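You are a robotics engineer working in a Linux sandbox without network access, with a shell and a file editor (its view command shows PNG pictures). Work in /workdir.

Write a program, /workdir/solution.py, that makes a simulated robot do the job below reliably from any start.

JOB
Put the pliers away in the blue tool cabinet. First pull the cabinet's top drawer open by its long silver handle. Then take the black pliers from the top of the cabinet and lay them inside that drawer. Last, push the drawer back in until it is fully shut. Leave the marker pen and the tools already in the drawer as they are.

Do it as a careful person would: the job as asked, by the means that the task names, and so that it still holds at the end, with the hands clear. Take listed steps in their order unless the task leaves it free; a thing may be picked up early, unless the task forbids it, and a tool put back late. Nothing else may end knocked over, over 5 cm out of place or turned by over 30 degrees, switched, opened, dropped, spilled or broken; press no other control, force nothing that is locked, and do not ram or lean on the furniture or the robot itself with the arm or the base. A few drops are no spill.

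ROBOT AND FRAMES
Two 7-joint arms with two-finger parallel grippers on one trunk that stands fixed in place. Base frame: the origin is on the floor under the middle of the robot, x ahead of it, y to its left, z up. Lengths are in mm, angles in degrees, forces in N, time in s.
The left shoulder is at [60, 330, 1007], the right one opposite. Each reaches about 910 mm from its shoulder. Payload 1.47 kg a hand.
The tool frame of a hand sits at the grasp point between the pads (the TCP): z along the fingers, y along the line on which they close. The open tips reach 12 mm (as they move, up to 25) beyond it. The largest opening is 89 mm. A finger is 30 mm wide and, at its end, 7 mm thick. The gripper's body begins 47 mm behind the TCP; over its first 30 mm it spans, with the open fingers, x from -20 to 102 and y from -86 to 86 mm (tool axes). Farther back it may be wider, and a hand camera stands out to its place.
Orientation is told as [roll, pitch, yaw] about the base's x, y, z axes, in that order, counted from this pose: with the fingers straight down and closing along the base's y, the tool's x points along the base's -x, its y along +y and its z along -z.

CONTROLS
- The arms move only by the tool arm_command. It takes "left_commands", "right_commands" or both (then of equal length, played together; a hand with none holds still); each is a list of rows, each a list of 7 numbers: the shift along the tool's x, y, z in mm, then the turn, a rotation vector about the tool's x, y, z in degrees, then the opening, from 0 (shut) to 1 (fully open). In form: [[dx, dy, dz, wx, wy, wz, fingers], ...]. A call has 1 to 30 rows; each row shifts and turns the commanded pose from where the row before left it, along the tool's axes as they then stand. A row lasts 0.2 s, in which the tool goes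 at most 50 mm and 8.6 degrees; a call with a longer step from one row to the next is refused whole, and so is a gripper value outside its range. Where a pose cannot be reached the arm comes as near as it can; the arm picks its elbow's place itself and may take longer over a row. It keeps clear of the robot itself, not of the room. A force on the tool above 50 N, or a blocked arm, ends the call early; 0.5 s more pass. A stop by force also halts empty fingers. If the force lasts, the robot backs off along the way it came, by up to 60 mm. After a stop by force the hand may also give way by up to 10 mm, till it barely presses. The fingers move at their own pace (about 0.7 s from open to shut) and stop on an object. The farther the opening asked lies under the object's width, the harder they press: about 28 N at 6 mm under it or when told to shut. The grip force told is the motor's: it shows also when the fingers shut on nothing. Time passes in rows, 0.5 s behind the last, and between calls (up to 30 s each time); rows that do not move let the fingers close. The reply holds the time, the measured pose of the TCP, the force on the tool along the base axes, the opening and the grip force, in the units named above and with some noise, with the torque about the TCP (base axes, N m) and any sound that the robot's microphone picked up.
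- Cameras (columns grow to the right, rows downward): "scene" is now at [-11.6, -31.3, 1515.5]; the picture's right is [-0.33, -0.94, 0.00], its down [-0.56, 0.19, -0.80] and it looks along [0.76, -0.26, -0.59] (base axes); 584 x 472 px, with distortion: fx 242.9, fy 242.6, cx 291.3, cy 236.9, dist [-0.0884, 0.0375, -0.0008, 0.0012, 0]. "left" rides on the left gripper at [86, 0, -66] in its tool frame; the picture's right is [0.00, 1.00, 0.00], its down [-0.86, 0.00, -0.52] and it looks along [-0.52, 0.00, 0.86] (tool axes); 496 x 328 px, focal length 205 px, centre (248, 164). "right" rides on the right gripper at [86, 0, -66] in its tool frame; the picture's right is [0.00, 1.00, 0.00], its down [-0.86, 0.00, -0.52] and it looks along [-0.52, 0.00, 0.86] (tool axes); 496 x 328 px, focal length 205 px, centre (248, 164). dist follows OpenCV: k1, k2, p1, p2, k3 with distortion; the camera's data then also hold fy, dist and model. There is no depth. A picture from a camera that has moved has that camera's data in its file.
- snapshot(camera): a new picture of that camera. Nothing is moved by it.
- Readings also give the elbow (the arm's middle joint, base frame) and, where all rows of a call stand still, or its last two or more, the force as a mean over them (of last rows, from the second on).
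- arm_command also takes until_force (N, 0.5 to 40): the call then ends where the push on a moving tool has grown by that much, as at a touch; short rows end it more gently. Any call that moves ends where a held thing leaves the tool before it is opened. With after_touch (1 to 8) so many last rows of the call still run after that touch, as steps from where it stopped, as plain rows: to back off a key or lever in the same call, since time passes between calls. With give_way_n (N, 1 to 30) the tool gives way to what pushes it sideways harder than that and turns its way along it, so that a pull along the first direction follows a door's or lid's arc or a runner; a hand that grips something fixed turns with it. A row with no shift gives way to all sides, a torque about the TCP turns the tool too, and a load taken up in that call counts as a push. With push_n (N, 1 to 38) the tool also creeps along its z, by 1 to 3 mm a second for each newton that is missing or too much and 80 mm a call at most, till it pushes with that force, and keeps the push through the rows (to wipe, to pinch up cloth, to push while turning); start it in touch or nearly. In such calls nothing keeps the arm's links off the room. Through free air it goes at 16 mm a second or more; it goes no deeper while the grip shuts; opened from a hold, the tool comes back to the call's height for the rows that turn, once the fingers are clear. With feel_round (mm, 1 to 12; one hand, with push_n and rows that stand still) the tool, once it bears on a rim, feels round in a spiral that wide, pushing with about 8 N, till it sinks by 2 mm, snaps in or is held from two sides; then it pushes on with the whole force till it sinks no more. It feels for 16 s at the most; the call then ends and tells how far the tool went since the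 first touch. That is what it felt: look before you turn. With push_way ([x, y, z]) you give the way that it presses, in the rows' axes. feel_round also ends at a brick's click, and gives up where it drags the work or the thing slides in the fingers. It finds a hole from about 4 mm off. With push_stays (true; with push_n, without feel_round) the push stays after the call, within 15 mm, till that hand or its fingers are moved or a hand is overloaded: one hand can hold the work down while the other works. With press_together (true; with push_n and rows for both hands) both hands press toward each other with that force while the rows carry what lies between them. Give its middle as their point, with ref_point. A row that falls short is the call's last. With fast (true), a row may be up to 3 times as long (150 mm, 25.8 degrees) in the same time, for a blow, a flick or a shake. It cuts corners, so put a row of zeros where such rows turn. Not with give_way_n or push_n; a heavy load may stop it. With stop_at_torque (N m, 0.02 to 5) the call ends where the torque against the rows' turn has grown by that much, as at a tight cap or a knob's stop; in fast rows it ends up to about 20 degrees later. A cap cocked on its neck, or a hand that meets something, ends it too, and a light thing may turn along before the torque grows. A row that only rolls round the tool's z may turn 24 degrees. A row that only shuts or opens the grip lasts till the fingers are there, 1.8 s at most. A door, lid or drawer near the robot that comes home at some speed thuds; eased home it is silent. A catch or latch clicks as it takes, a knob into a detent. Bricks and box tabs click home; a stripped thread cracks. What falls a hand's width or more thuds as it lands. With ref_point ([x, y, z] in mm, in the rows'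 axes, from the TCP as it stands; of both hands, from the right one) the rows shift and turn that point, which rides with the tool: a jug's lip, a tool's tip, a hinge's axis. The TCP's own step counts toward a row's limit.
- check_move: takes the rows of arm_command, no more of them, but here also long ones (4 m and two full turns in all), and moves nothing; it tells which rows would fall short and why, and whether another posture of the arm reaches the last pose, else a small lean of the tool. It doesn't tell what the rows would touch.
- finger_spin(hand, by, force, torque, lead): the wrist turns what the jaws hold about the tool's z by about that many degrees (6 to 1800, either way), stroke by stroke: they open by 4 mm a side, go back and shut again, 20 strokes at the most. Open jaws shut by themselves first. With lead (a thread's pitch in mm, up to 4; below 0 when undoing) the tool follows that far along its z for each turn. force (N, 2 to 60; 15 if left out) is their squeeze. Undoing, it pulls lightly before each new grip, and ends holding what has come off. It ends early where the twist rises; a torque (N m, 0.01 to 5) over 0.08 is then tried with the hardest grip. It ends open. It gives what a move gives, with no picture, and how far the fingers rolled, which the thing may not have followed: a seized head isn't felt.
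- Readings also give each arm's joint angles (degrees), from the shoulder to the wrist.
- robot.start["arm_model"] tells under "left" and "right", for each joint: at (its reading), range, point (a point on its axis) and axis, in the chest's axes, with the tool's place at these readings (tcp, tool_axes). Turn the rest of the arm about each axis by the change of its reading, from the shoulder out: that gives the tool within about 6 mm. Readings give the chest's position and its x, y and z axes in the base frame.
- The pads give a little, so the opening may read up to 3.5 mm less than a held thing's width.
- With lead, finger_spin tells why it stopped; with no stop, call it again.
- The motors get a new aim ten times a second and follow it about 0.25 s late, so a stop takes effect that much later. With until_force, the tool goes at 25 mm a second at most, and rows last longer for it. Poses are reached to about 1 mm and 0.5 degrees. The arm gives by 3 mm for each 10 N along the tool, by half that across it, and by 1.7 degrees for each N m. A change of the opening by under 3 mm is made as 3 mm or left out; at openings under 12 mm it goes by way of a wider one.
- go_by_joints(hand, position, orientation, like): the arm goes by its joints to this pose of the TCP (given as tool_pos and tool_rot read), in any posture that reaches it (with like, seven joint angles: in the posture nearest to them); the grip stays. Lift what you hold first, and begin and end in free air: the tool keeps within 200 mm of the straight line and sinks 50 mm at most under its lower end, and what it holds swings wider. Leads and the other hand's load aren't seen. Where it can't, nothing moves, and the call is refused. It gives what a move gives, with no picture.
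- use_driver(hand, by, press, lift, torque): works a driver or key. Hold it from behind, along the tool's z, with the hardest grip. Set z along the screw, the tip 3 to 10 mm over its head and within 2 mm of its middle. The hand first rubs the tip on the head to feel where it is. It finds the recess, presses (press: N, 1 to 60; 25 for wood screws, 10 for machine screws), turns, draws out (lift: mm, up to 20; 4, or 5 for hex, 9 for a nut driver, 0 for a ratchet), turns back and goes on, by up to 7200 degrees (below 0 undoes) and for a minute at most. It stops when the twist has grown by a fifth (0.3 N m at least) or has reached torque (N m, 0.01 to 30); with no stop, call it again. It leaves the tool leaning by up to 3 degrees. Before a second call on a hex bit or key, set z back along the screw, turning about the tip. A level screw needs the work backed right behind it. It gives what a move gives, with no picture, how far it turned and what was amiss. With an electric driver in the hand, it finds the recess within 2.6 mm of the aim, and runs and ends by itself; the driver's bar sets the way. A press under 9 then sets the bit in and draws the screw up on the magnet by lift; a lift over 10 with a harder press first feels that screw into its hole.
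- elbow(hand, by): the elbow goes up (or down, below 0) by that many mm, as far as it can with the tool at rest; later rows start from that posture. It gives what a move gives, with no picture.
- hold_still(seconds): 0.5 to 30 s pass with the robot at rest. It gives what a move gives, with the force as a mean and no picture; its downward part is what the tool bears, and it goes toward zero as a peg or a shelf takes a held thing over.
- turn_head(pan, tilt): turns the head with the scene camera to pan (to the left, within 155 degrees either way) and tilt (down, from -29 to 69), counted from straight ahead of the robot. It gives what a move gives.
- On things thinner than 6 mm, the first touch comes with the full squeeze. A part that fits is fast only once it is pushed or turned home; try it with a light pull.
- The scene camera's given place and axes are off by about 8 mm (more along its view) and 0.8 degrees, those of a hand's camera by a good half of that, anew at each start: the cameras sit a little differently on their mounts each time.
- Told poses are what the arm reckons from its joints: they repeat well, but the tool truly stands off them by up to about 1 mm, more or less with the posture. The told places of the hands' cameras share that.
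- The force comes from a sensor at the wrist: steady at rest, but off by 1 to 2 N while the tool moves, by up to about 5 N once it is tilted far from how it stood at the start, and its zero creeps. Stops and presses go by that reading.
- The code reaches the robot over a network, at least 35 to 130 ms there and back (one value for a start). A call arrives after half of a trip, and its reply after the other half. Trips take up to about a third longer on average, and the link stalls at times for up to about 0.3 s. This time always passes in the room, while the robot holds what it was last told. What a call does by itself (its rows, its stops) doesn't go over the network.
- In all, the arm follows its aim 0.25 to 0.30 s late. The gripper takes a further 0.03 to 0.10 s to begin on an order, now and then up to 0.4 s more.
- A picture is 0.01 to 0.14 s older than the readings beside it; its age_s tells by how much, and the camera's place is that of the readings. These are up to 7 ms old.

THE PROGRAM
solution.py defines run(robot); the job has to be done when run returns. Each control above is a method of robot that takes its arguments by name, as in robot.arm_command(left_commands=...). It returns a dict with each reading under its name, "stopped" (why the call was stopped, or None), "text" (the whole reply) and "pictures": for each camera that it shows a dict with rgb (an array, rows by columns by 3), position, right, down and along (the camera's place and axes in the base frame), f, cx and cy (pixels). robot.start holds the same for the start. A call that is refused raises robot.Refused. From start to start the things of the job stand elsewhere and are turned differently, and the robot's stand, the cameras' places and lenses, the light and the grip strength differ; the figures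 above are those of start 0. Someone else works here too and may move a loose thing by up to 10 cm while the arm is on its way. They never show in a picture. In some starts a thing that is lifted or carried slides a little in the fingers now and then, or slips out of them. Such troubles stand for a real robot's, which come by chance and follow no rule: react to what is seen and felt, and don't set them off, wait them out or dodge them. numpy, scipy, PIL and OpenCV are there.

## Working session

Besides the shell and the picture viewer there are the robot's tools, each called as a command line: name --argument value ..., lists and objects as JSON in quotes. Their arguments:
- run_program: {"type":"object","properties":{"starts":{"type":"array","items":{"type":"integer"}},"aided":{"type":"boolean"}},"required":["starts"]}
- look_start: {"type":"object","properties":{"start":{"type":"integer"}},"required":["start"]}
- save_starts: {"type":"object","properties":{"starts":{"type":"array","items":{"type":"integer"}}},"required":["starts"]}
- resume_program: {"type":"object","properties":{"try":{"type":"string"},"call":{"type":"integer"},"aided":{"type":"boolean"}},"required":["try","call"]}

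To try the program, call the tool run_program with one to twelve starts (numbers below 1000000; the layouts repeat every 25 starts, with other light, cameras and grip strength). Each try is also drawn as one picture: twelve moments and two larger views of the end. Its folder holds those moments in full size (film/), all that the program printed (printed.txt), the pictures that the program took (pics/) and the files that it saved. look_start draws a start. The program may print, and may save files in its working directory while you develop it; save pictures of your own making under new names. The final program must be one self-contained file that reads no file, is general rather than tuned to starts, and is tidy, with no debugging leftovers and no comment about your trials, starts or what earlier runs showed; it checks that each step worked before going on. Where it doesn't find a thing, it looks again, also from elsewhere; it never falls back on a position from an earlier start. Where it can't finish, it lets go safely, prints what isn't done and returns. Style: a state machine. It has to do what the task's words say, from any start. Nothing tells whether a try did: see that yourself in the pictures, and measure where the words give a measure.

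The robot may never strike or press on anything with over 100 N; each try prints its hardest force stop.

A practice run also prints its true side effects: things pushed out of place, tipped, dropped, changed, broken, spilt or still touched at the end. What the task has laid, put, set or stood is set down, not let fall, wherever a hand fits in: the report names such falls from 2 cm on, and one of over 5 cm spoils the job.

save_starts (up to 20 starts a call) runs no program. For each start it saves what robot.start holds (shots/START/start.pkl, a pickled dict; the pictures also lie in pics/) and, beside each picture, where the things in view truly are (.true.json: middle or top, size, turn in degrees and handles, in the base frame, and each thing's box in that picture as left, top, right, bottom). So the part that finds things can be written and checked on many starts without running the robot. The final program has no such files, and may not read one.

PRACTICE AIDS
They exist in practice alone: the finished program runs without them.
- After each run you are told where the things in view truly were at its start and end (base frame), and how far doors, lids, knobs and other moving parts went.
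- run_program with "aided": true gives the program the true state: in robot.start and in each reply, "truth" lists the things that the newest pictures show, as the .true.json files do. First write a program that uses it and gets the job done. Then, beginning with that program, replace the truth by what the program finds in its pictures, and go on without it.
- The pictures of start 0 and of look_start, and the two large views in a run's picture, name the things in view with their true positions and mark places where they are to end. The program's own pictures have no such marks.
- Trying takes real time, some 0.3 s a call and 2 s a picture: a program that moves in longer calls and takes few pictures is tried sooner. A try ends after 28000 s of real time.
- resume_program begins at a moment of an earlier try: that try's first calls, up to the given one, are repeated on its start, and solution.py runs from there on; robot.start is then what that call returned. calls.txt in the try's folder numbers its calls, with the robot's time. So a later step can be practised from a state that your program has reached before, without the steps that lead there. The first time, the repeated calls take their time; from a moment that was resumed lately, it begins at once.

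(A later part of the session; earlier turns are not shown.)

```bash
cd /workdir/dev && wc -l p*.py && cat p1_head.py p2_kin.py
```

```text
   99 p1_head.py
  224 p2_kin.py
   98 p3_body.py
  318 p4_vis.py
  604 p5_task.py
 1343 total
"""Put the pliers away in the top drawer of the blue tool cabinet.

Lengths are in mm, angles in degrees, forces in N. The cabinet frame has its
origin on the floor under the middle of the shut top handle's front face: u runs
along the handle, a out of the cabinet, z up.
"""

from collections import Counter, namedtuple
from contextlib import suppress
from enum import Enum
from itertools import product
from operator import attrgetter

import cv2
import numpy as np
from scipy import ndimage, optimize, stats
from scipy.spatial.transform import Rotation as Rot

HANDS = ("left", "right")
OTHER_HAND = {"left": "right", "right": "left"}
UP = np.array([0.0, 0.0, 1.0])
FINGERS_DOWN = np.diag([-1.0, 1.0, -1.0])
FULL_OPENING = 89.0

# A level surface with a wall round it: low and high corner (u, a), height, and height of the wall.
Tray = namedtuple("Tray", "low high z wall")

# The build of the cabinet and the fixed furniture round it; boxes are low and high corners.
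RIM_Z, DRAWER_TOP_Z, HANDLE_Z, FLOOR_Z = 968.0, 928.0, 916.0, 852.0
HANDLE_DEPTH, FRONT_DEPTH = 31.0, 52.0  # from the handle's face to the outside and inside of the drawer's front
MAT = Tray(np.array([-332.0, -477.0]), np.array([332.0, -43.0]), 959.0, 11.0)
CABINET = ((-341, -484, 0), (341, -33, RIM_Z))
FITTINGS_CABINET = ((-172, -497, 1240), (172, -326, 1420))
FURNITURE = (
    CABINET,
    FITTINGS_CABINET,
    ((-150, -497, 1160), (150, -485, 1520)),  # its rails
    ((-332, -477, 0), (332, -43, 978)),  # things on the mat
    ((-296, -33, 0), (296, 0, 835)),  # lower handles
    ((-4000, -900, 0), (4000, -497, 3000)),  # wall behind
    ((880, -900, 0), (1400, 4000, 3000)),  # wall beside
    ((-112, 582, 0), (900, 4000, 872)),  # workbench
    ((120, 582, 0), (900, 4000, 1130)),  # things on the workbench
)


def drawer_floor(out):
    """The part of the floor that shows when the top drawer stands out that far."""
    return Tray(np.array([-300.0, -32.0]), np.array([300.0, out - FRONT_DEPTH]), FLOOR_Z, 80.0)


def drawer_walls(out):
    front = ((-322, out - FRONT_DEPTH, 835), (322, out, DRAWER_TOP_Z))
    return (front, ((-314, -60, 835), (-300, out - 31, 918)), ((300, -60, 835), (314, out - 31, 918)))


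def obstacles(out):
    return FURNITURE + drawer_walls(out) + (((-314, -60, 835), (314, out - 31, 868)),)


class Trouble(Exception):
    """A step did not work."""


def unit(v):
    v = np.asarray(v, float)
    return v / np.linalg.norm(v, axis=-1, keepdims=True)


def turn(axis, degrees):
    return Rot.from_rotvec(unit(axis) * degrees, degrees=True).as_matrix()


def tool_axes(z, x):
    """The tool's rotation with its fingers along z and its camera side toward x."""
    z = unit(z)
    x = unit(np.asarray(x, float) - np.dot(x, z) * z)
    return np.column_stack([x, np.cross(z, x), z])


class Frame:
    """A level frame, given by its place and its turn in the base frame."""

    def __init__(self, x, y, yaw):
        self.origin, self.yaw = np.array([x, y, 0.0]), yaw
        self.axes = turn(UP, yaw)
        self.u, self.a = self.axes[:, 0], self.axes[:, 1]

    def to_base(self, points):
        return np.asarray(points, float) @ self.axes.T + self.origin

    def to_local(self, points):
        return (np.asarray(points, float) - self.origin) @ self.axes

    def near(self, other, distance, angle):
        turned = abs((self.yaw - other.yaw + 180) % 360 - 180)
        return np.linalg.norm(self.origin - other.origin) < distance and turned < angle


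# ------------------------------------------------------------------ kinematics and planning


class Arm:
    """Kinematics of one arm, with its links wrapped in balls. Joint angles come in rows."""

    REACH = 910.0
    LEAST_BEND = 30.0  # of the elbow joint, so that the arm is never quite stretched
    # Centre in the tool frame and radius: gripper body, finger links and camera, then the fingers.
    HAND = ((0, 0, -195, 46), (0, 0, -150, 46), (0, 0, -108, 48), (0, 30, -78, 30), (0, -30, -78, 30),
            (0, 62, -64, 26), (0, -62, -64, 26), (84, 0, -70, 26), (58, 0, -98, 24))
    FINGERS = ((0, 45, -12, 28), (0, -45, -12, 28), (0, 0, 2, 26))

    def __init__(self, start, hand):
        model = start["arm_model"][hand]
        chest, axes = np.array(start["chest position"]), np.array(start["chest axes"])
        self.hand, self.at = hand, np.array(model["at"])
        self.low, self.high = np.array(model["range"]).T
        self.point = np.array(model["point"]) @ axes + chest
        self.axis = unit(np.array(model["axis"]) @ axes)
        self.cross = np.array([np.cross(np.eye(3), a) for a in self.axis])
        self.tcp = np.array(model["tcp"]) @ axes + chest
        self.tool = Rot.from_matrix((np.array(model["tool_axes"]) @ axes).T).as_matrix()
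        shoulder, upper, elbow, wrist = self.point[[0, 2, 3, 5]]
        bend = wrist + ((elbow - wrist) @ self.axis[4]) * self.axis[4]
        balls = [(0, shoulder - d * UP, 68) for d in (90, 170)]
        balls += [(1, shoulder + s * self.axis[1], 68) for s in (-45, 45)]
        balls += [(1, shoulder + t * (upper - shoulder), 68) for t in (0.3, 0.55, 0.8)]
        balls += [(2, elbow + s * self.axis[3], 62) for s in (-40, 40)]
        balls += [(3, bend + 0.12 * (wrist - bend) + s * self.axis[3], 58) for s in (-35, 35)]
        balls += [(4, bend + t * (wrist - bend), 56) for t in (0.3, 0.45, 0.6, 0.72)]
        balls += [(4, bend + t * (wrist - bend) + s * self.axis[5], 50) for t in (0.85, 1) for s in (-32, 32)]
        balls += [(5, self.tcp - 242 * self.tool[:, 2] + s * self.axis[5], 50) for s in (-20, 20)]
        balls += [(6, self.tcp + self.tool @ b[:3], b[3]) for b in self.HAND + self.FINGERS]
        self.link, self.centre, self.radius = (np.array(column) for column in zip(*balls))
        self.moves = np.linalg.norm(self.centre - shoulder, axis=1) * (self.link > 0) > 60
        self.is_tip = np.arange(len(balls)) >= len(balls) - len(self.FINGERS)

    def frames(self, q):
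        """Rotation and shift of every link, counted from the model's posture."""
        angle = np.radians(np.atleast_2d(q) - self.at)[..., None, None]
        own = np.eye(3) + np.sin(angle) * self.cross + (1 - np.cos(angle)) * (self.cross @ self.cross)
        offset = self.point - np.einsum("njab,jb->nja", own, self.point)
        rot, shift = [own[:, 0]], [offset[:, 0]]
        for j in range(1, 7):
            shift.append(shift[-1] + np.einsum("nab,nb->na", rot[-1], offset[:, j]))
            rot.append(rot[-1] @ own[:, j])
        return np.stack(rot, 1), np.stack(shift, 1)

    def pose(self, q):
        rot, shift = self.frames(q)
        return rot[:, 6] @ self.tcp + shift[:, 6], rot[:, 6] @ self.tool

    def balls(self, q):
        rot, shift = self.frames(q)
        return np.einsum("nkab,kb->nka", rot[:, self.link], self.centre) + shift[:, self.link]

    def slack(self, q):
        """How far the joint nearest to a limit is from it."""
        return np.minimum(q - self.low, self.high - q).min(-1)

    def solve(self, pos, rot, seeds, rounds, relax=0.0):
        """Damped least squares from each seed; gives the postures and which of them reach."""
        q, lever = np.array(seeds, float), 200.0
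        middle, half = (self.high + self.low) / 2, (self.high - self.low) / 2
        for count in range(rounds + 1):
            links, shift = self.frames(q)
            tcp = links[:, 6] @ self.tcp + shift[:, 6]
            twist = Rot.from_matrix(rot @ (links[:, 6] @ self.tool).transpose(0, 2, 1)).as_rotvec()
            miss = np.hstack([pos - tcp, lever * twist])
            size = np.linalg.norm(miss, axis=1)
            if count == rounds:
                return q, size < 1.0
            axis = np.einsum("njab,jb->nja", links, self.axis)
            point = np.einsum("njab,jb->nja", links, self.point) + shift
            jac = np.concatenate([np.cross(axis, tcp[:, None] - point), lever * axis], 2)
            drift = -((q - middle) / half) ** 5 * (relax if count < rounds - 8 else 0.0)
            miss = miss * np.minimum(1, 120 / (size + 1e-9))[:, None] - np.einsum("nja,nj->na", jac, drift)
            gain = np.linalg.solve(jac.transpose(0, 2, 1) @ jac + 150 * np.eye(6), miss[..., None])
            step = np.degrees((jac @ gain)[..., 0] + drift)
            step *= np.minimum(1, 20 / (np.abs(step).max(1, keepdims=True) + 1e-9))
            q = np.clip(q + step, self.low + 3, self.high - 3)
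            q[:, 3] = np.maximum(q[:, 3], self.LEAST_BEND)


def box_distance(points, boxes):
    """Distance of each point from the nearest box, below zero inside."""
    nearest = np.full(points.shape[:-1], np.inf)
    for low, high in boxes:
        out = np.maximum(np.subtract(low, points), np.subtract(points, high))
        nearest = np.minimum(nearest, np.linalg.norm(np.maximum(out, 0), axis=-1) + np.minimum(out.max(-1), 0))
    return nearest


# Straight moves of the tool through places, with one rotation for all or one for each.
Stroke = namedtuple("Stroke", "places rots cost detail", defaults=[None])
Plan = namedtuple("Plan", "cost hand stroke path")
by_cost = attrgetter("cost")


class Planner:
    """Chooses postures and ways for one arm that keep clear of the room and the robot."""

    TRUNK = (((-170, -460, 0), (170, 460, 745)), ((-170, -60, 0), (-20, 60, 1450)),
             ((-150, -110, 1420), (50, 110, 1620)))
    LEAST_ROOM = 6.0
    JOINT_COST = np.array([1.0, 1.0, 0.8, 0.7, 0.5, 0.5, 0.25])

    def __init__(self, arm, now, other, other_now, cabinet, boxes, random):
        self.arm, self.now, self.cabinet, self.boxes, self.random = arm, now, cabinet, boxes, random
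        self.other, self.other_radius = other.balls(other_now)[0], other.radius

    def room(self, q, tips=True):
        """The least gap between the arm and anything else; the finger tips may be left out."""
        arm = self.arm
        balls = arm.balls(q)
        gap = box_distance(self.cabinet.to_local(balls), self.boxes) - arm.radius
        gap = gap[:, arm.moves & (tips | ~arm.is_tip)]
        outer, inner, hand = arm.link >= 2, arm.link <= 1, arm.link >= 5
        fore, end = (arm.link == 3) | (arm.link == 4), (arm.link == 6) & (arm.radius < 40)
        return np.min([
            gap.min(1),
            (box_distance(balls[:, outer], self.TRUNK) - arm.radius[outer]).min(1),
            self.apart(balls[:, outer], arm.radius[outer], self.other[None], self.other_radius) - 15,
            self.apart(balls[:, hand], arm.radius[hand], balls[:, inner], arm.radius[inner]),
            self.apart(balls[:, end], arm.radius[end], balls[:, fore], arm.radius[fore]) + 15,
        ], axis=0)

    @staticmethod
    def apart(one, one_radius, two, two_radius):
        square = (one ** 2).sum(-1)[:, :, None] + (two ** 2).sum(-1)[:, None] - 2 * one @ two.transpose(0, 2, 1)
        return (np.sqrt(np.maximum(square, 0)) - one_radius[:, None] - two_radius).min((1, 2))

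    def seeds(self, count, each):
        """Postures to start solving from: like the present one, or random."""
        q = self.random.uniform(0.7 * self.arm.low, 0.7 * self.arm.high, (count * each, 7))
        q[:, 3] = self.random.uniform(30, 130, len(q))
        q[::each] = self.now
        q[1::each, :6] = self.now[:6]
        q[2::each, :4] = self.now[:4]
        q[3::each, :6] = (0, 20, 0, 80, 0, 70)
        return q

    def rank(self, strokes, begin=None, tries=8):
        """Plans for the strokes that the arm can do, the best first; begin fixes the first posture."""
        arm = self.arm
        if not strokes:
            return []
        index = np.repeat(np.arange(len(strokes)), tries if begin is None else 1)
        places = np.array([s.places for s in strokes])[index]
        rots = np.array([np.broadcast_to(s.rots, (len(s.places), 3, 3)) for s in strokes])[index]
        if begin is None:
            q, good = arm.solve(places[:, 0], rots[:, 0], self.seeds(len(strokes), tries), 45, relax=0.25)
        else:
            q, good = arm.solve(places[:, 0], rots[:, 0], np.tile(begin, (len(index), 1)), 12)
        path, room = q[:, None], self.room(q, tips=begin is None)
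        for leg in range(1, places.shape[1]):
            twist = Rot.from_matrix(rots[:, leg] @ rots[:, leg - 1].transpose(0, 2, 1)).as_rotvec()
            shift = places[:, leg] - places[:, leg - 1]
            steps = int(max(np.linalg.norm(shift, axis=1).max() / 35, np.linalg.norm(twist, axis=1).max() / 0.2)) + 1
            for t in np.linspace(0, 1, steps + 1)[1:]:
                good &= room > self.LEAST_ROOM
                if not good.any():
                    return []
                index, places, rots, twist, shift, path, room = (
                    v[good] for v in (index, places, rots, twist, shift, path, room))
                rot = Rot.from_rotvec(t * twist).as_matrix() @ rots[:, leg - 1]
                q, good = arm.solve(places[:, leg - 1] + t * shift, rot, path[:, -1], 6)
                good &= np.abs(q - path[:, -1]).max(1) < 28
                path, room = np.hstack([path, q[:, None]]), np.minimum(room, self.room(q, tips=False))
        cost = np.array([s.cost for s in strokes])[index]
        cost = cost + np.abs(np.diff(path, axis=1)).sum(1) @ self.JOINT_COST / 200
        if begin is None:
            cost += np.abs(path[:, 0] - self.now) @ self.JOINT_COST / 120
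        cost += np.maximum(0, 30 - room) / 8 + np.maximum(0, 25 - arm.slack(path).min(1)) / 5
        cost += np.maximum(0, 42 - path[..., 3].min(1)) / 10
        good &= room > self.LEAST_ROOM
        return [Plan(cost[i], arm.hand, strokes[index[i]], path[i]) for i in np.argsort(cost) if good[i]]

    def route(self, goal):
        """Postures that lead to the goal, wide of everything except near the two ends; None if there are none."""
        ends = np.array([self.now, goal])
        room_at_ends = self.room(ends) - 4
        for widening in (0.7, 0.1):
            def free(one, two):
                q = np.linspace(one, two, int(np.abs(two - one).max() // 2) + 2)
                need = (room_at_ends + widening * np.abs(q[:, None] - ends).max(-1)).min(1)
                return (self.room(q) >= np.minimum(need, 35)).all()

            way = [self.now, goal] if free(self.now, goal) else self.search(goal, free)
            if way:
                return self.shorten(way, free)
        return None

    def search(self, goal, free):
        """Grows two random trees toward each other."""
        low = np.maximum(np.minimum(self.now, goal) - 60, self.arm.low + 8)
        high = np.minimum(np.maximum(self.now, goal) + 60, self.arm.high - 8)
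        low[3] = max(low[3], Arm.LEAST_BEND + 5)
        trees = [[[self.now]], [[goal]]]
        for count in range(1500):
            grown, other = trees[count % 2], trees[1 - count % 2]
            aim = self.random.uniform(low, high)
            branch = min(grown, key=lambda b: np.abs(b[-1] - aim) @ self.JOINT_COST)
            tip = branch[-1] + (aim - branch[-1]) * min(1, 35 / np.abs(aim - branch[-1]).max())
            if not free(branch[-1], tip):
                continue
            grown.append(branch + [tip])
            meet = min(other, key=lambda b: np.abs(b[-1] - tip) @ self.JOINT_COST)
            if free(tip, meet[-1]):
                way = grown[-1] + meet[::-1]
                return way[::-1] if count % 2 else way
        return None

    @staticmethod
    def shorten(way, free):
        fine = [q for one, two in zip(way, way[1:]) for q in np.linspace(one, two, 4, endpoint=False)] + [way[-1]]
        short, at = [], 0
        while at < len(fine) - 1:
            at = next((k for k in range(len(fine) - 1, at + 1, -1) if free(fine[at], fine[k])), at + 1)
            short.append(fine[at])
        return short
```

```bash
cd /workdir/dev && cat p3_body.py p5_task.py
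```

```text
# ------------------------------------------------------------------ the robot


def tip_reach(opening):
    """How far the finger tips stand beyond the TCP: they swing on 55 mm links."""
    return np.sqrt(55.0 ** 2 - (opening / 2 - 9.0) ** 2) - 29.0


def finger_points(opening):
    """Points on the outline of both fingers, in the tool frame."""
    return np.array([(x, side * (opening / 2 + outer * (7 + back / 8)), tip_reach(opening) - back)
                     for x, side, outer, back in product((-15, 0, 15), (-1, 1), (0, 1), (0, 10, 22, 40))])


def lead(rot, opening, way):
    """How far the fingers stand ahead of the TCP in a direction."""
    return (finger_points(opening) @ rot.T @ way).max()


class Body:
    """The robot's controls in terms of base-frame poses, with its newest readings."""

    def __init__(self, robot):
        self.robot, self.reading = robot, robot.start
        self.arms = {hand: Arm(robot.start, hand) for hand in HANDS}
        self.opening = {hand: self.width(hand) for hand in HANDS}

    def position(self, hand):
        return np.array(self.reading[hand + "_tool_pos"])

    def rotation(self, hand):
        return Rot.from_euler("xyz", self.reading[hand + "_tool_rot"], degrees=True).as_matrix() @ FINGERS_DOWN

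    def joints(self, hand):
        return np.array(self.reading[hand + "_joint angles"])

    def width(self, hand):
        return self.reading[hand + "_grip_width"]

    def view(self, camera):
        return View(self, camera, self.robot.snapshot(camera=camera)["pictures"][camera])

    def turn_head(self, pan, tilt):
        self.reading = self.robot.turn_head(pan=float(pan), tilt=float(tilt))

    def settle(self):
        self.reading = self.robot.hold_still(seconds=0.7)

    def play(self, hand, rows, **options):
        """Runs rows of shift and turn; gives why they were stopped, or None."""
        fingers = float(np.clip(self.opening[hand] / FULL_OPENING, 0, 1))
        rows = [[*map(float, row), fingers] for row in rows]
        for first in range(0, len(rows), 30):
            self.reading = self.robot.arm_command(**{hand + "_commands": rows[first:first + 30]}, **options)
            if self.reading["stopped"]:
                return self.reading["stopped"]
        return None

    def shift(self, hand, by, rot=None, speed=100.0, **options):
        """Shifts the tool along a straight line, turning it to rot; gives why it was stopped, or None."""
        now = self.rotation(hand)
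        twist = np.zeros(3) if rot is None else Rot.from_matrix(now.T @ rot).as_rotvec(degrees=True)
        count = int(max(np.linalg.norm(by) / (0.2 * speed), np.linalg.norm(twist) / 5)) + 1
        rows = []
        for _ in range(count):
            rows.append([*(now.T @ by / count), *(twist / count)])
            now = now @ Rot.from_rotvec(twist / count, degrees=True).as_matrix()
        return self.play(hand, rows, **options)

    def line(self, hand, goal, rot=None, **options):
        """Moves a tool that touches nothing straight to a pose."""
        return self.shift(hand, goal - self.position(hand), rot, **options)

    def grip(self, hand, opening):
        """Sets the fingers' opening; gives the width at which they came to rest."""
        if abs(opening - self.opening[hand]) > 1:
            self.opening[hand] = opening
            self.play(hand, np.zeros((2, 6)))
        return self.width(hand)

    def follow(self, hand, route):
        """Goes through postures in hops short enough to keep to the way; False if the arm left it."""
        for goal in route:
            start = self.joints(hand)
            hops = int((np.abs(goal - start) * Planner.JOINT_COST).max() // 30) + 1
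            for q in np.linspace(start, goal, hops + 1)[1:]:
                pos, rot = self.arms[hand].pose(q)
                angles = Rot.from_matrix(rot[0] @ FINGERS_DOWN).as_euler("xyz", degrees=True)
                try:
                    self.reading = self.robot.go_by_joints(
                        hand=hand, position=pos[0].tolist(), orientation=angles.tolist(), like=q.tolist())
                except self.robot.Refused:
                    return False
                if self.reading["stopped"] or np.abs(self.joints(hand) - q).max() > 20:
                    return False
        return True




# ------------------------------------------------------------------ ways to do each move

HAND_CAMERA = np.array([86.0, 0.0, -66.0])
HAND_SIGHT = (-0.34, 0.0, 0.94)  # a line of sight, in the tool frame, well clear of the fingers
TIP_GAP = 0.3  # between the finger tips and what the pliers lie on
LIFT = 38.0  # takes the pliers over the rim and over what lies beside them
PINCHES = ((-25, 0.0), (-48, 0.6), (-3, 1.0), (-68, 2.0), (54, 3.0))  # places along the pliers, each with its cost

# The tool's pose in the pliers' frame, the width that it holds and the opening with which it comes.
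Grasp = namedtuple("Grasp", "place rot width opening")


def rest_strokes(arm, bearings):
    """Poses close by the arm's own shoulder, rather to the outside."""
    shoulder, strokes = arm.point[0], []
    for bearing, yaw in product(bearings, range(0, 360, 60)):
        place = shoulder + turn(UP, np.sign(shoulder[1]) * bearing) @ (250, 0, 200)
        strokes.append(Stroke([place], turn(UP, yaw) @ FINGERS_DOWN, -bearing / 30))
    return strokes


def view_strokes(target, distance, used):
    """Poses from which a hand's camera looks down on the target, away from the places used before."""
    strokes = []
    for scale, lean, bearing, roll in product((1.0, 0.82), (8, 28, 45), range(0, 360, 45), range(0, 360, 90)):
        out = turn(UP, bearing)[:, 0]
        along = turn(np.cross(out, UP), lean) @ -UP
        rot = turn(along, roll) @ tool_axes(along, out) @ tool_axes(HAND_SIGHT, (1, 0, 0)).T
        eye = target - scale * distance * along
        cost = lean / 10 + 5 * (1 - scale) + sum(4.0 for place in used if np.linalg.norm(eye - place) < 90)
        strokes.append(Stroke([eye - rot @ HAND_CAMERA], rot, cost))
    return strokes


def handle_strokes(cabinet, tips, liked_u):
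    """Level strokes at the handle, the fingers closing up and down, that take their tips through these a."""
    strokes = []
    for u, side, (yaw, pitch) in product(range(-240, 121, 40), (-1, 1), ((0, 0), (-18, 0), (18, 0), (0, 12))):
        rot = turn(UP, yaw) @ turn(cabinet.u, pitch) @ tool_axes(-cabinet.a, side * cabinet.u)
        back = lead(rot, 20, -cabinet.a)
        places = cabinet.to_base([(u, a + back, HANDLE_Z) for a in tips])
        strokes.append(Stroke(places, rot, abs(u - liked_u) / 150 + abs(yaw) / 7 + pitch / 3))
    return strokes


def tool_pose(cabinet, pliers, z, grasp):
    """The tool's pose in the base frame when it holds pliers that lie at height z."""
    return cabinet.to_base(pliers.to_base(grasp.place) + z * UP), cabinet.axes @ pliers.axes @ grasp.rot


def sweep(grasp):
    """The fingers, open and half shut, in the pliers' frame."""
    openings = (grasp.opening, (grasp.opening + grasp.width) / 2)
    return np.vstack([finger_points(opening) for opening in openings]) @ grasp.rot.T + grasp.place


def fit_grasp(pliers, surface, along, rot):
    """The cost and the grasp for a pinch across the pliers, opened as wide as suits the room; None if none fits."""
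    stretch = along + np.array([-12.0, 0.0, 12.0])
    width, span = 2 * Pliers(0, 0, 0).half_width(stretch).max(), 2 * pliers.half_width(stretch).max()
    low_side = -15 * np.clip(rot[2, 0] / 0.4, -1, 1)
    tip = rot @ (low_side, 0, tip_reach(width))
    place = np.array([along - tip[0], -tip[1], TIP_GAP + lead(rot, width, -UP)])
    options = []
    for opening in {min(span + spare, FULL_OPENING) for spare in (26, 14)}:
        grasp = Grasp(place, rot, width, opening)
        gap = surface.gap(pliers.to_base(np.vstack([sweep(grasp) + step * (UP - rot[:, 2]) for step in (0, 8)])))
        if gap >= 2 and opening >= span + 8:
            options.append((max(0, 10 - gap) / 3 + (span + 26 - opening) / 12, grasp))
    return min(options, key=lambda option: option[0], default=None)


def grasp_strokes(cabinet, pliers, surface, rolls=(0, -3, 3)):
    """Strokes that come down on the pliers and lift them. The hand leans along them, so both tips get low."""
    strokes = []
    for (along, cost), side, tilt, roll in product(PINCHES, (0, 180), range(-24, 57, 8), rolls):
        rot = turn((1, 0, 0), roll) @ turn(UP, side) @ turn((0, 1, 0), tilt) @ FINGERS_DOWN
        fit = fit_grasp(pliers, surface, along, rot)
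        if fit is None:
            continue
        pos, tool = tool_pose(cabinet, pliers, surface.z, fit[1])
        for hover, low in ((45, 0.0), (28, 0.6)):
            places = [pos + hover * (UP - tool[:, 2]), pos, pos + LIFT * UP]
            strokes.append(Stroke(places, tool, cost + fit[0] + low + (tilt / 35) ** 2 + abs(roll) / 2, fit[1]))
    return strokes


def nudges(pliers):
    """Pushes across the pliers: where they touch, their shift, and about where the pliers end."""
    for along, side, length in product((60, 0, -60), (-1, 1), (40, 70)):
        share = length / (1 + (along / 45) ** 2)
        yaw = -side * np.degrees(np.arctan(share * along / 45 ** 2))
        after = Pliers(*pliers.to_base((0, -side * share, 0))[:2], pliers.yaw + yaw)
        yield along, pliers.to_base((along, side * pliers.half_width(along), 0)), -side * length * pliers.a, after


def nudge_strokes(cabinet, surface, contact, push, tip_heights):
    """Strokes that set the shut fingers down beside the contact and draw them along the push."""
    strokes = []
    for bearing, tilt in product(range(0, 360, 30), (-20, 0, 20, 32, 42, 52)):
        rot = turn(UP, bearing) @ turn((0, 1, 0), tilt) @ FINGERS_DOWN
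        for tip_height in tip_heights:
            height = tip_height + lead(rot, 0, -UP)
            fingers = finger_points(0) @ rot.T + height * UP
            low = fingers[fingers[:, 2] < 16]
            middle = low.mean(0) * (1, 1, 0)
            start = contact - middle - unit(push) * (12 + ((low - middle) @ unit(push)).max())
            end = start + push + 12 * unit(push)
            if surface.gap(np.vstack([fingers + place for place in np.linspace(start, end, 6)])) > 6:
                places = np.array([start + 50 * UP, start, end, end + 50 * UP]) + (surface.z + height) * UP
                strokes.append(Stroke(cabinet.to_base(places), cabinet.axes @ rot, (tilt / 35) ** 2 + tip_height / 3))
                break
    return strokes


def lay_strokes(cabinet, pliers, z, grasp, floor):
    """Strokes that carry the pliers, held at height z, level to a free spot of the floor and down."""
    pos, rot = tool_pose(cabinet, pliers, z, grasp)
    spots = level_grid(floor.tray.low + 40, floor.tray.high - 40, 0, 25.0).reshape(-1, 3)
    outline = np.vstack([Pliers(0, 0, 0).outline(), sweep(grasp._replace(opening=grasp.width + 16))])
    strokes = []
    for yaw in range(-160, 161, 20) if z > RIM_Z else (-20, 0, 20):
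        gaps = floor.gap(outline @ turn(UP, pliers.yaw + yaw).T + spots[:, None])
        for spot, gap in zip(spots[gaps > 14], gaps[gaps > 14]):
            laid = Pliers(*spot[:2], pliers.yaw + yaw)
            end, tool = tool_pose(cabinet, laid, floor.z, grasp)
            places = [pos, end + (z - floor.z) * UP, end]
            strokes.append(Stroke(places, [rot, tool, tool], max(0, 45 - gap) / 10, laid))
    return sorted(strokes, key=by_cost)[:700]


# ------------------------------------------------------------------ the job


class State(Enum):
    LOCATE = "find the cabinet"
    OPEN = "pull the drawer open"
    INSPECT = "look into the drawer"
    FIND = "find the pliers"
    NUDGE = "slide the pliers to where they can be taken"
    PICK = "take the pliers"
    LAY = "lay the pliers in the drawer"
    CHECK = "see that the pliers lie in the drawer"
    SHUT = "push the drawer shut"
    FINISH = "take the hands away"
    DONE = "done"


class Job:
    """The state machine. Each state's method gives the next state or raises Trouble."""

    MOST_VISITS = {State.FIND: 20, State.PICK: 20, State.LAY: 10, State.CHECK: 6, State.NUDGE: 6}
    SURE, LIKELY = 0.72, 0.58  # likeness that counts as the pliers anywhere, and where they are expected

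    def __init__(self, robot):
        self.body = Body(robot)
        self.random = np.random.default_rng(0)
        self.views = [View(self.body, camera, picture) for camera, picture in robot.start["pictures"].items()]
        self.rests = {hand: self.body.joints(hand) for hand in HANDS}
        self.hand = None  # the arm at work; the other one rests
        self.cabinet = None
        self.out = 0.0  # how far the drawer stands out
        self.felt_u = None  # where along it the shut handle was touched
        self.top, self.floor = Surface(MAT, (FITTINGS_CABINET,), unseen_is_free=True), None
        self.pliers, self.under = None, self.top  # where the pliers were last, and the surface under them
        self.grasp = None  # set while they are held
        self.regrips = 0  # attempts to take them up again in the drawer
        self.opened = self.laid = self.shut = False
        self.visits = Counter()

    def run(self):
        steps = {State.LOCATE: self.locate, State.OPEN: self.open_drawer, State.INSPECT: self.inspect,
                 State.FIND: self.find, State.NUDGE: self.nudge, State.PICK: self.pick, State.LAY: self.lay,
                 State.CHECK: self.check, State.SHUT: self.shut_drawer, State.FINISH: self.finish}
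        state = State.LOCATE
        while state is not State.DONE:
            self.visits[state] += 1
            if self.visits[state] > self.MOST_VISITS.get(state, 4):
                print(f"Could not {state.value}.")
                state = State.DONE if state is State.FINISH else State.FINISH
                continue
            try:
                state = steps[state]()
            except (Trouble, self.body.robot.Refused) as trouble:
                print(f"Trying to {state.value}: {trouble}.")
                state = self.after_trouble(state)
        done = ((State.OPEN, self.opened), (State.LAY, self.laid), (State.SHUT, self.shut))
        undone = [step.value for step, is_done in done if not is_done]
        print("Not done: " + "; ".join(undone) + "." if undone else "The pliers are in the drawer and it is shut.")

    def after_trouble(self, state):
        if state in (State.NUDGE, State.PICK, State.LAY, State.CHECK):
            return State.LAY if self.holds() else State.FIND
        return state

    # ---- moving

    def planner(self, hand, other_rests=False, out=None):
        """A planner for one arm; out is how far the drawer will stand out, if not as now."""
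        body, other = self.body, OTHER_HAND[hand]
        posture = self.rests[other] if other_rests else body.joints(other)
        room = (self.cabinet, obstacles(self.out if out is None else out)) if self.cabinet else (Frame(0, 0, 0), ())
        return Planner(body.arms[hand], body.joints(hand), body.arms[other], posture, *room, self.random)
< truncated lines 304-410 >
...n() > 115), 200)
        plans = []
        for goal in (widest, widest - 35, widest - 70):
            strokes = handle_strokes(self.cabinet, (self.out + 45, self.out - 26, goal - 26, goal + 45), liked_u=0)
            strokes = [stroke._replace(cost=stroke.cost + (widest - goal) / 14, detail=goal) for stroke in strokes]
            plans += [plan for plan in self.plans(strokes) if self.clear_of_drawer(plan.hand, plan.path[-3:], goal)]
        return sorted(plans, key=by_cost)

    def open_drawer(self):
        stroke = self.begin(self.pull_plans())
        body, hand = self.body, self.hand
        body.line(hand, stroke.places[0], stroke.rots)
        if self.felt_u is None:
            face = self.feel_handle(0, 18)
            self.cabinet = Frame(*self.cabinet.to_base((0, face, 0))[:2], self.cabinet.yaw)
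            self.felt_u = self.tool()[0]
        try:
            self.pull(stroke.rots, goal=stroke.detail)
        finally:
            body.grip(hand, 55)
            body.shift(hand, 70 * self.cabinet.a)
        return State.INSPECT

    def pull(self, rot, goal):
        """Takes the handle and draws the drawer out, step by step while the fingers keep their hold."""
        body, hand, out = self.body, self.hand, self.cabinet.a
        body.grip(hand, 55)
        depth = HANDLE_DEPTH - 4 - lead(rot, 22, -out)  # of the TCP behind the handle's face
        body.line(hand, self.cabinet.to_base((self.tool()[0], self.out - depth, HANDLE_Z)), rot, until_force=6)
        if not 17 < body.grip(hand, 0) < 33:
            raise Trouble("the fingers did not shut on the handle")
        if body.shift(hand, 30 * out, speed=20) or body.width(hand) < 15:
            raise Trouble("it did not come")
        step = (goal - depth - self.tool()[1]) / 3
        for _ in range(3):
            if body.shift(hand, step * out, speed=60, give_way_n=6) or body.width(hand) < 15:
                break
        self.out = self.tool()[1] + depth

    def inspect(self):
        used, measured = [], None
        for u in (-60, -180, 80):
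            view = self.look((u, self.out / 2 - 30, FLOOR_Z), 420, used)
            if measured is None:
                measured = measure_drawer(view, self.cabinet, self.out)
                if measured is None:
                    continue
                if abs(measured - self.out) > 14:
                    self.out = max(0.0, measured)
                if self.out < 180:
                    return State.OPEN
                self.floor = Surface(drawer_floor(self.out), (CABINET, *drawer_walls(self.out)), unseen_is_free=False)
            TopView(view, self.cabinet, self.floor).note_things()
            if self.floor.covered.mean() < 0.15:
                break
        if measured is None and self.out < 180:
            self.out = 0.0
            return State.OPEN
        if measured is None:
            raise Trouble("its front does not show")
        self.opened = True
        return State.FIND

    def shut_drawer(self):
        body, out = self.body, self.cabinet.a
        plans = self.plans(handle_strokes(self.cabinet, (self.out + 50, 0, 50), self.felt_u), out=0.0)
        stroke = self.begin([plan for plan in plans if self.clear_of_drawer(plan.hand, plan.path[:2], self.out)])
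        hand, last_push = self.hand, 22 if self.visits[State.SHUT] == 1 else 40
        body.grip(hand, 0)
        body.line(hand, stroke.places[0], stroke.rots)
        if not body.line(hand, stroke.places[1] + 12 * out, stroke.rots, until_force=40):
            body.shift(hand, -(self.tips_a() + 16) * out, speed=10, until_force=last_push)
        self.out = max(0.0, self.tips_a())
        body.shift(hand, 20 * out, speed=40)
        if self.out < 4:
            self.out = max(0.0, self.feel_handle(0, 10))
        body.shift(hand, 40 * out)
        if self.out > 2 + 0.01 * abs(self.tool()[0] - self.felt_u):
            raise Trouble(f"it still stands out by {self.out:.0f} mm")
        self.shut = True
        return State.FINISH

    # ---- the pliers

    def sight(self, view, surfaces, expected=None):
        """Looks for the pliers on some surfaces; if they show, notes them and what lies round them."""
        tops = [TopView(view, self.cabinet, surface) for surface in surfaces]
        score, pliers, top = max(((*top.find_pliers(), top) for top in tops), key=lambda found: found[0])
        if score < (self.LIKELY if expected and pliers.near(expected, 22, 12) else self.SURE):
            return False
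        top.note_things(pliers)
        self.pliers, self.under = pliers, top.surface
        return True

    def still_there(self):
        """Takes a new picture and gives whether the pliers lie about as before; if they don't show, that is trouble."""
        before = self.pliers
        if not self.sight(self.hand_view(), [self.under], before):
            raise Trouble("they no longer show where they were")
        return self.pliers.near(before, 22, 12) and self.pliers.spread < before.spread + 4

    def find(self):
        self.laid, used = False, []
        middle = (self.floor.tray.low[1] + self.floor.tray.high[1]) / 2
        looks = [(self.pliers.origin + self.under.z * UP, 300)] if self.pliers else []
        looks += [((0, -230, MAT.z), 380), ((-60, middle, FLOOR_Z), 380)]
        looks += [((u, a, MAT.z), 260) for u, a in ((-170, -170), (170, -170), (150, -350), (-150, -350))]
        looks += [((u, middle, FLOOR_Z), 300) for u in (-170, 150)]
        for target, distance in 2 * looks:
            with suppress(Trouble):
                if self.sight(self.look(target, distance, used), [self.top, self.floor]):
                    return State.PICK
        print("The pliers show neither on the cabinet nor in the drawer.")
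        return State.FINISH

    def nudge_plans(self):
        """Plans to push the pliers a little, first those after which they are easiest to take."""
        pliers, top, plans = self.pliers, self.top, []
        shoulders = self.cabinet.to_local([arm.point[0] for arm in self.body.arms.values()])
        for along, contact, push, after in nudges(pliers):
            gaps = top.gap(np.linspace(pliers.outline(), after.outline(), 5))
            if gaps[1:].min() < min(gaps[0] - 6, 12):
                continue
            tip_heights = (2.0, MAT.wall + 0.5) if along < Pliers.PIVOT else (2.0,)  # the grips stand above the rim
            for plan in self.plans(nudge_strokes(self.cabinet, top, contact, push, tip_heights))[:1]:
                then = self.plans(grasp_strokes(self.cabinet, after, top, rolls=(0,)))
                far = np.linalg.norm((shoulders - after.origin)[:, :2], axis=1).min()
                plans.append(plan._replace(cost=0.4 * plan.cost + (then[0].cost if then else far / 20)))
        return sorted(plans, key=by_cost)

    def nudge(self):
        stroke, planned = self.begin(self.nudge_plans()), self.pliers
        body, hand, (above, start, end, _) = self.body, self.hand, stroke.places
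        if self.sight(self.hand_view(), [self.top], planned) and not self.pliers.near(planned, 22, 12):
            return State.PICK
        correction = self.cabinet.axes @ (self.pliers.origin - planned.origin)
        body.grip(hand, 0)
        body.line(hand, above + correction, stroke.rots)
        if not body.line(hand, start + correction, until_force=5):
            body.shift(hand, end - start, until_force=10)
            body.shift(hand, 8 * unit(start - end))
        body.shift(hand, (above[2] - body.position(hand)[2]) * UP)
        return State.FIND

    def lay_plans(self, hand, posture, pliers, z, grasp):
        strokes = lay_strokes(self.cabinet, pliers, z, grasp, self.floor)
        return self.planner(hand, other_rests=True).rank(strokes, begin=posture)

    def pick_plans(self):
        """Plans to take the pliers such that they can then be laid in the drawer, the best first."""
        plans, tried = [], []
        for plan in self.plans(grasp_strokes(self.cabinet, self.pliers, self.under)):
            if any(plan.hand == other.hand and np.abs(plan.path[-1] - other.path[-1]).max() < 15 for other in tried):
                continue
            tried.append(plan)
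            lays = self.lay_plans(plan.hand, plan.path[-1], self.pliers, self.under.z + LIFT, plan.stroke.detail)
            if lays:
                plans.append(plan._replace(cost=plan.cost + lays[0].cost))
            if len(plans) == 4 or len(tried) == 16 or (lays and lays[0].cost < 1.5):
                break
        return sorted(plans, key=by_cost)

    def pick(self):
        """Takes the pliers from the cabinet's top, or from where they fell in the drawer to lay them properly."""
        self.regrips += self.under is self.floor
        plans = self.pick_plans() if self.regrips <= 4 else []
        if not plans:
            return State.NUDGE if self.under is self.top else State.CHECK
        stroke = self.begin(plans)
        if not self.still_there():
            return State.PICK
        body, hand, grasp = self.body, self.hand, stroke.detail
        pos, rot = tool_pose(self.cabinet, self.pliers, self.under.z, grasp)
        hover = pos + stroke.places[0] - stroke.places[1]
        body.grip(hand, grasp.opening)
        body.line(hand, hover, rot)
        try:
            self.straddle(pos, rot, grasp)
            self.pinch(grasp)
        except Trouble:
            body.line(hand, hover, speed=60)
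            raise
        body.shift(hand, LIFT * UP, speed=50)
        if not self.holds():
            raise Trouble("they slipped out as they were lifted")
        return State.LAY

    def straddle(self, pos, rot, grasp):
        """Feels for the ground on both sides of the pliers, and rises by what the tips will sink as they shut."""
        body, hand, z = self.body, self.hand, self.under.z
        open_lead = lead(rot, grasp.opening, -UP)
        touched = (body.line(hand, np.append(pos[:2], z + open_lead + 5), rot, until_force=5)
                   or body.shift(hand, -12 * UP, speed=8, until_force=3))
        at = body.position(hand)
        if not touched or at[2] - open_lead > z + 4.5 or np.linalg.norm((at - pos)[:2]) > 8:
            raise Trouble("the fingers did not get down beside them")
        lowest = max(lead(rot, opening, -UP) for opening in np.linspace(grasp.width, grasp.opening, 5))
        body.shift(hand, (lowest - open_lead + TIP_GAP) * UP, speed=30)

    def pinch(self, grasp):
        """Shuts the fingers, if a last picture shows the pliers between them."""
        body, hand = self.body, self.hand
        like, share, pliers = TopView(body.view(hand), self.cabinet, self.under).match(self.pliers)
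        if share > 0.25 and not (like > self.LIKELY and pliers.near(self.pliers, 12, 8)):
            raise Trouble("they do not lie between the fingers")
        body.grip(hand, grasp.width + 5)
        width = body.grip(hand, 0)
        if abs(width - grasp.width) > 6:
            body.grip(hand, width + 8)
            raise Trouble("the fingers did not shut on them")
        height = body.position(hand)[2] - self.under.z
        self.grasp = grasp._replace(place=np.append(grasp.place[:2], height), width=width)

    def held_pliers(self):
        """The pose of the held pliers, and the height of their underside."""
        rot = self.cabinet.axes.T @ self.body.rotation(self.hand) @ self.grasp.rot.T
        place = self.tool() - rot @ self.grasp.place
        return Pliers(*place[:2], np.degrees(np.arctan2(rot[1, 0], rot[0, 0]))), self.tool()[2] - self.grasp.place[2]

    def holds(self):
        """Whether the pliers are in the working hand; if they have left it, notes where that was."""
        if self.grasp and self.body.width(self.hand) < self.grasp.width - 4:
            self.body.settle()
            if self.body.width(self.hand) < 6:
                self.pliers, _ = self.held_pliers()
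                self.under = self.floor if self.pliers.origin[1] > self.floor.tray.low[1] else self.top
                self.grasp = None
        return self.grasp is not None

    def lay(self):
        body, hand = self.body, self.hand
        plans = self.lay_plans(hand, body.joints(hand), *self.held_pliers(), self.grasp)
        if not plans:
            raise Trouble("no free spot is within reach")
        (_, above, goal), rots, _, spot = plans[0].stroke
        path = plans[0].path
        level = path[body.arms[hand].pose(path)[0][:, 2] > above[2] - 3]
        for posture in level[:0:-4][::-1]:
            arrived = body.follow(hand, [posture])
            if not self.holds():
                raise Trouble("they slipped out on the way")
            if not arrived:
                raise Trouble("the arm did not get there")
        try:
            self.lower(goal, rots[2], spot)
            self.release()
        finally:
            body.shift(hand, (above[2] - body.position(hand)[2]) * UP)
        self.pliers, self.under = spot, self.floor
        return State.CHECK

    def lower(self, goal, rot, spot):
        """Lowers the pliers, ever more gently, till they bear on the drawer's floor."""
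        body, hand = self.body, self.hand
        for height, options in ((LIFT, {"speed": 80}), (9, {"until_force": 8}), (-8, {"speed": 10, "until_force": 6})):
            if body.position(hand)[2] > goal[2] + height + 3:
                stopped = body.line(hand, goal + height * UP, rot, **options)
                if not self.holds():
                    raise Trouble("they slipped out on the way down")
                if stopped:
                    break
        if body.position(hand)[2] > goal[2] + 16:
            self.floor.note(np.linalg.norm((self.floor.grid - spot.origin)[..., :2], axis=-1) < 8, covered=True)
            raise Trouble("something is in the way there")

    def release(self):
        """Opens the fingers a little and lifts them off the pliers."""
        self.body.grip(self.hand, self.body.width(self.hand) + 16)
        self.grasp = None
        self.body.shift(self.hand, 22 * UP, speed=40)

    def check(self):
        expected, used = self.pliers, []
        self.laid = self.sight(self.hand_view(), [self.floor], expected) or any(
            self.sight(self.look(expected.origin + FLOOR_Z * UP, 300, used), [self.floor], expected) for _ in range(2))
        if not self.laid:
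            raise Trouble("they do not show there")
        return State.SHUT

    def finish(self):
        """Sets down what is still held and takes both arms to their rests."""
        if self.holds():
            height = self.body.position(self.hand)[2]
            self.body.shift(self.hand, (FLOOR_Z - 5 - self.held_pliers()[1]) * UP, until_force=5)
            self.release()
            self.body.shift(self.hand, (height + 22 - self.body.position(self.hand)[2]) * UP)
        for hand in sorted(HANDS, key=lambda hand: hand != self.hand):
            self.rest(hand)
        return State.DONE


def run(robot):
    Job(robot).run()
```

```bash
cd /workdir/dev && sed -n 195,320p p5_task.py
```

```text
            return State.LAY if self.holds() else State.FIND
        return state

    # ---- moving

    def planner(self, hand, other_rests=False, out=None):
        """A planner for one arm; out is how far the drawer will stand out, if not as now."""
        body, other = self.body, OTHER_HAND[hand]
        posture = self.rests[other] if other_rests else body.joints(other)
        room = (self.cabinet, obstacles(self.out if out is None else out)) if self.cabinet else (Frame(0, 0, 0), ())
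        return Planner(body.arms[hand], body.joints(hand), body.arms[other], posture, *room, self.random)

    def plans(self, strokes, out=None):
        """The plans of both arms for these strokes, the best first."""
        plans = []
        for hand, arm in self.body.arms.items():
            near = [s for s in strokes if np.linalg.norm(s.places - arm.point[0], axis=1).max() < Arm.REACH]
            plans += self.planner(hand, other_rests=True, out=out).rank(near)
        return sorted(plans, key=lambda plan: plan.cost + 0.5 * (plan.hand != self.hand))

    def travel(self, hand, goal):
        """Brings an arm through free air to a posture; False if it does not get there."""
        for _ in range(3):
            route = self.planner(hand).route(goal)
            if route is None:
                return False
            if self.body.follow(hand, route):
                return True
        return False

    def rest(self, hand):
        if np.abs(self.body.joints(hand) - self.rests[hand]).max() > 20 and not self.travel(hand, self.rests[hand]):
            self.choose_rests()
            raise Trouble(f"the {hand} arm found no way to its rest")

    def choose_rests(self):
        for hand, arm in self.body.arms.items():
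            plans = self.planner(hand).rank(rest_strokes(arm, (-15, 0, 20, 40, 60) if self.cabinet else (0,)))
            if plans:
                self.rests[hand] = plans[0].path[0]

    def begin(self, plans):
        """Goes to the beginning of the best plan that there is a way to, and gives that plan's stroke."""
        for plan in plans[:4]:
            self.rest(OTHER_HAND[plan.hand])
            self.hand = plan.hand
            if self.travel(plan.hand, plan.path[0]):
                return plan.stroke
        raise Trouble("no arm gets there")

    def hand_view(self):
        self.body.grip(self.hand, FULL_OPENING)
        return self.body.view(self.hand)

    def look(self, target, distance, used):
        """A hand's picture of a point of the cabinet frame, from a place that is then added to the used ones."""
        self.begin(self.plans(view_strokes(self.cabinet.to_base(target), distance, used)))
        view = self.hand_view()
        used.append(view.position)
        return view

    def tool(self):
        """The place of the working hand in the cabinet frame."""
        return self.cabinet.to_local(self.body.position(self.hand))

    # ---- the cabinet and its drawer

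    def locate(self):
        self.cabinet = fit_cabinet(self.views, guess_cabinet(self.views), sides=3)
        if self.cabinet is None:
            self.look_around()
            self.cabinet = fit_cabinet(self.views, guess_cabinet(self.views), sides=2)
        if self.cabinet is None:
            raise Trouble("its top does not show")
        self.choose_rests()
        view = self.look((-40, -220, MAT.z), 390, [view.position for view in self.views])
        self.views.append(view)
        cabinet = fit_cabinet(self.views, self.cabinet, sides=3)
        if cabinet is None or fit_cabinet([view], cabinet, sides=2) is None:
            raise Trouble("its rim does not show from close by")
        self.cabinet = cabinet
        self.sight(view, [self.top])
        return State.OPEN

    def look_around(self):
        """Takes the arms out of the way and adds pictures, each time farther to the sides."""
        self.choose_rests()
        for hand in HANDS:
            self.rest(hand)
        self.views += [self.body.view(hand) for hand in HANDS]
        for side in (-1, 1):
            self.body.turn_head(side * 22 * self.visits[State.LOCATE], 40)
            self.views.append(self.body.view("scene"))

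    def tips_a(self):
        """How far the finger tips stand in front of where the shut handle is."""
        return self.tool()[1] - lead(self.body.rotation(self.hand), self.body.width(self.hand), -self.cabinet.a)

    def feel_handle(self, about, within):
        """Touches the handle's face with the shut fingers and gives its a."""
        body, hand, out = self.body, self.hand, self.cabinet.a
        body.grip(hand, 0)
        touched = (body.shift(hand, (about + within - self.tips_a()) * out, until_force=4)
                   or body.shift(hand, -2 * within * out, speed=12, until_force=4))
        face = self.tips_a()
        if not touched or abs(face - about) > within + 2:
            body.shift(hand, (2 * within + 20) * out)
            raise Trouble("the handle is not felt where it was seen")
        body.shift(hand, 12 * out)
        return face

    def clear_of_drawer(self, hand, postures, out):
        return self.planner(hand, other_rests=True, out=out).room(postures, tips=False).min() > 0

    def pull_plans(self):
        """Plans to pull the drawer out, the farther the better, but not close to the arms' feet."""
        feet = self.cabinet.to_local([arm.point[0] - 90 * UP for arm in self.body.arms.values()])
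        widest = next((out for out in range(310, 200, -10) if box_distance(feet, drawer_walls(out)).min() > 115), 200)
        plans = []
        for goal in (widest, widest - 35, widest - 70):
            strokes = handle_strokes(self.cabinet, (self.out + 45, self.out - 26, goal - 26, goal + 45), liked_u=0)
            strokes = [stroke._replace(cost=stroke.cost + (widest - goal) / 14, detail=goal) for stroke in strokes]
            plans += [plan for plan in self.plans(strokes) if self.clear_of_drawer(plan.hand, plan.path[-3:], goal)]
        return sorted(plans, key=by_cost)

    def open_drawer(self):
```

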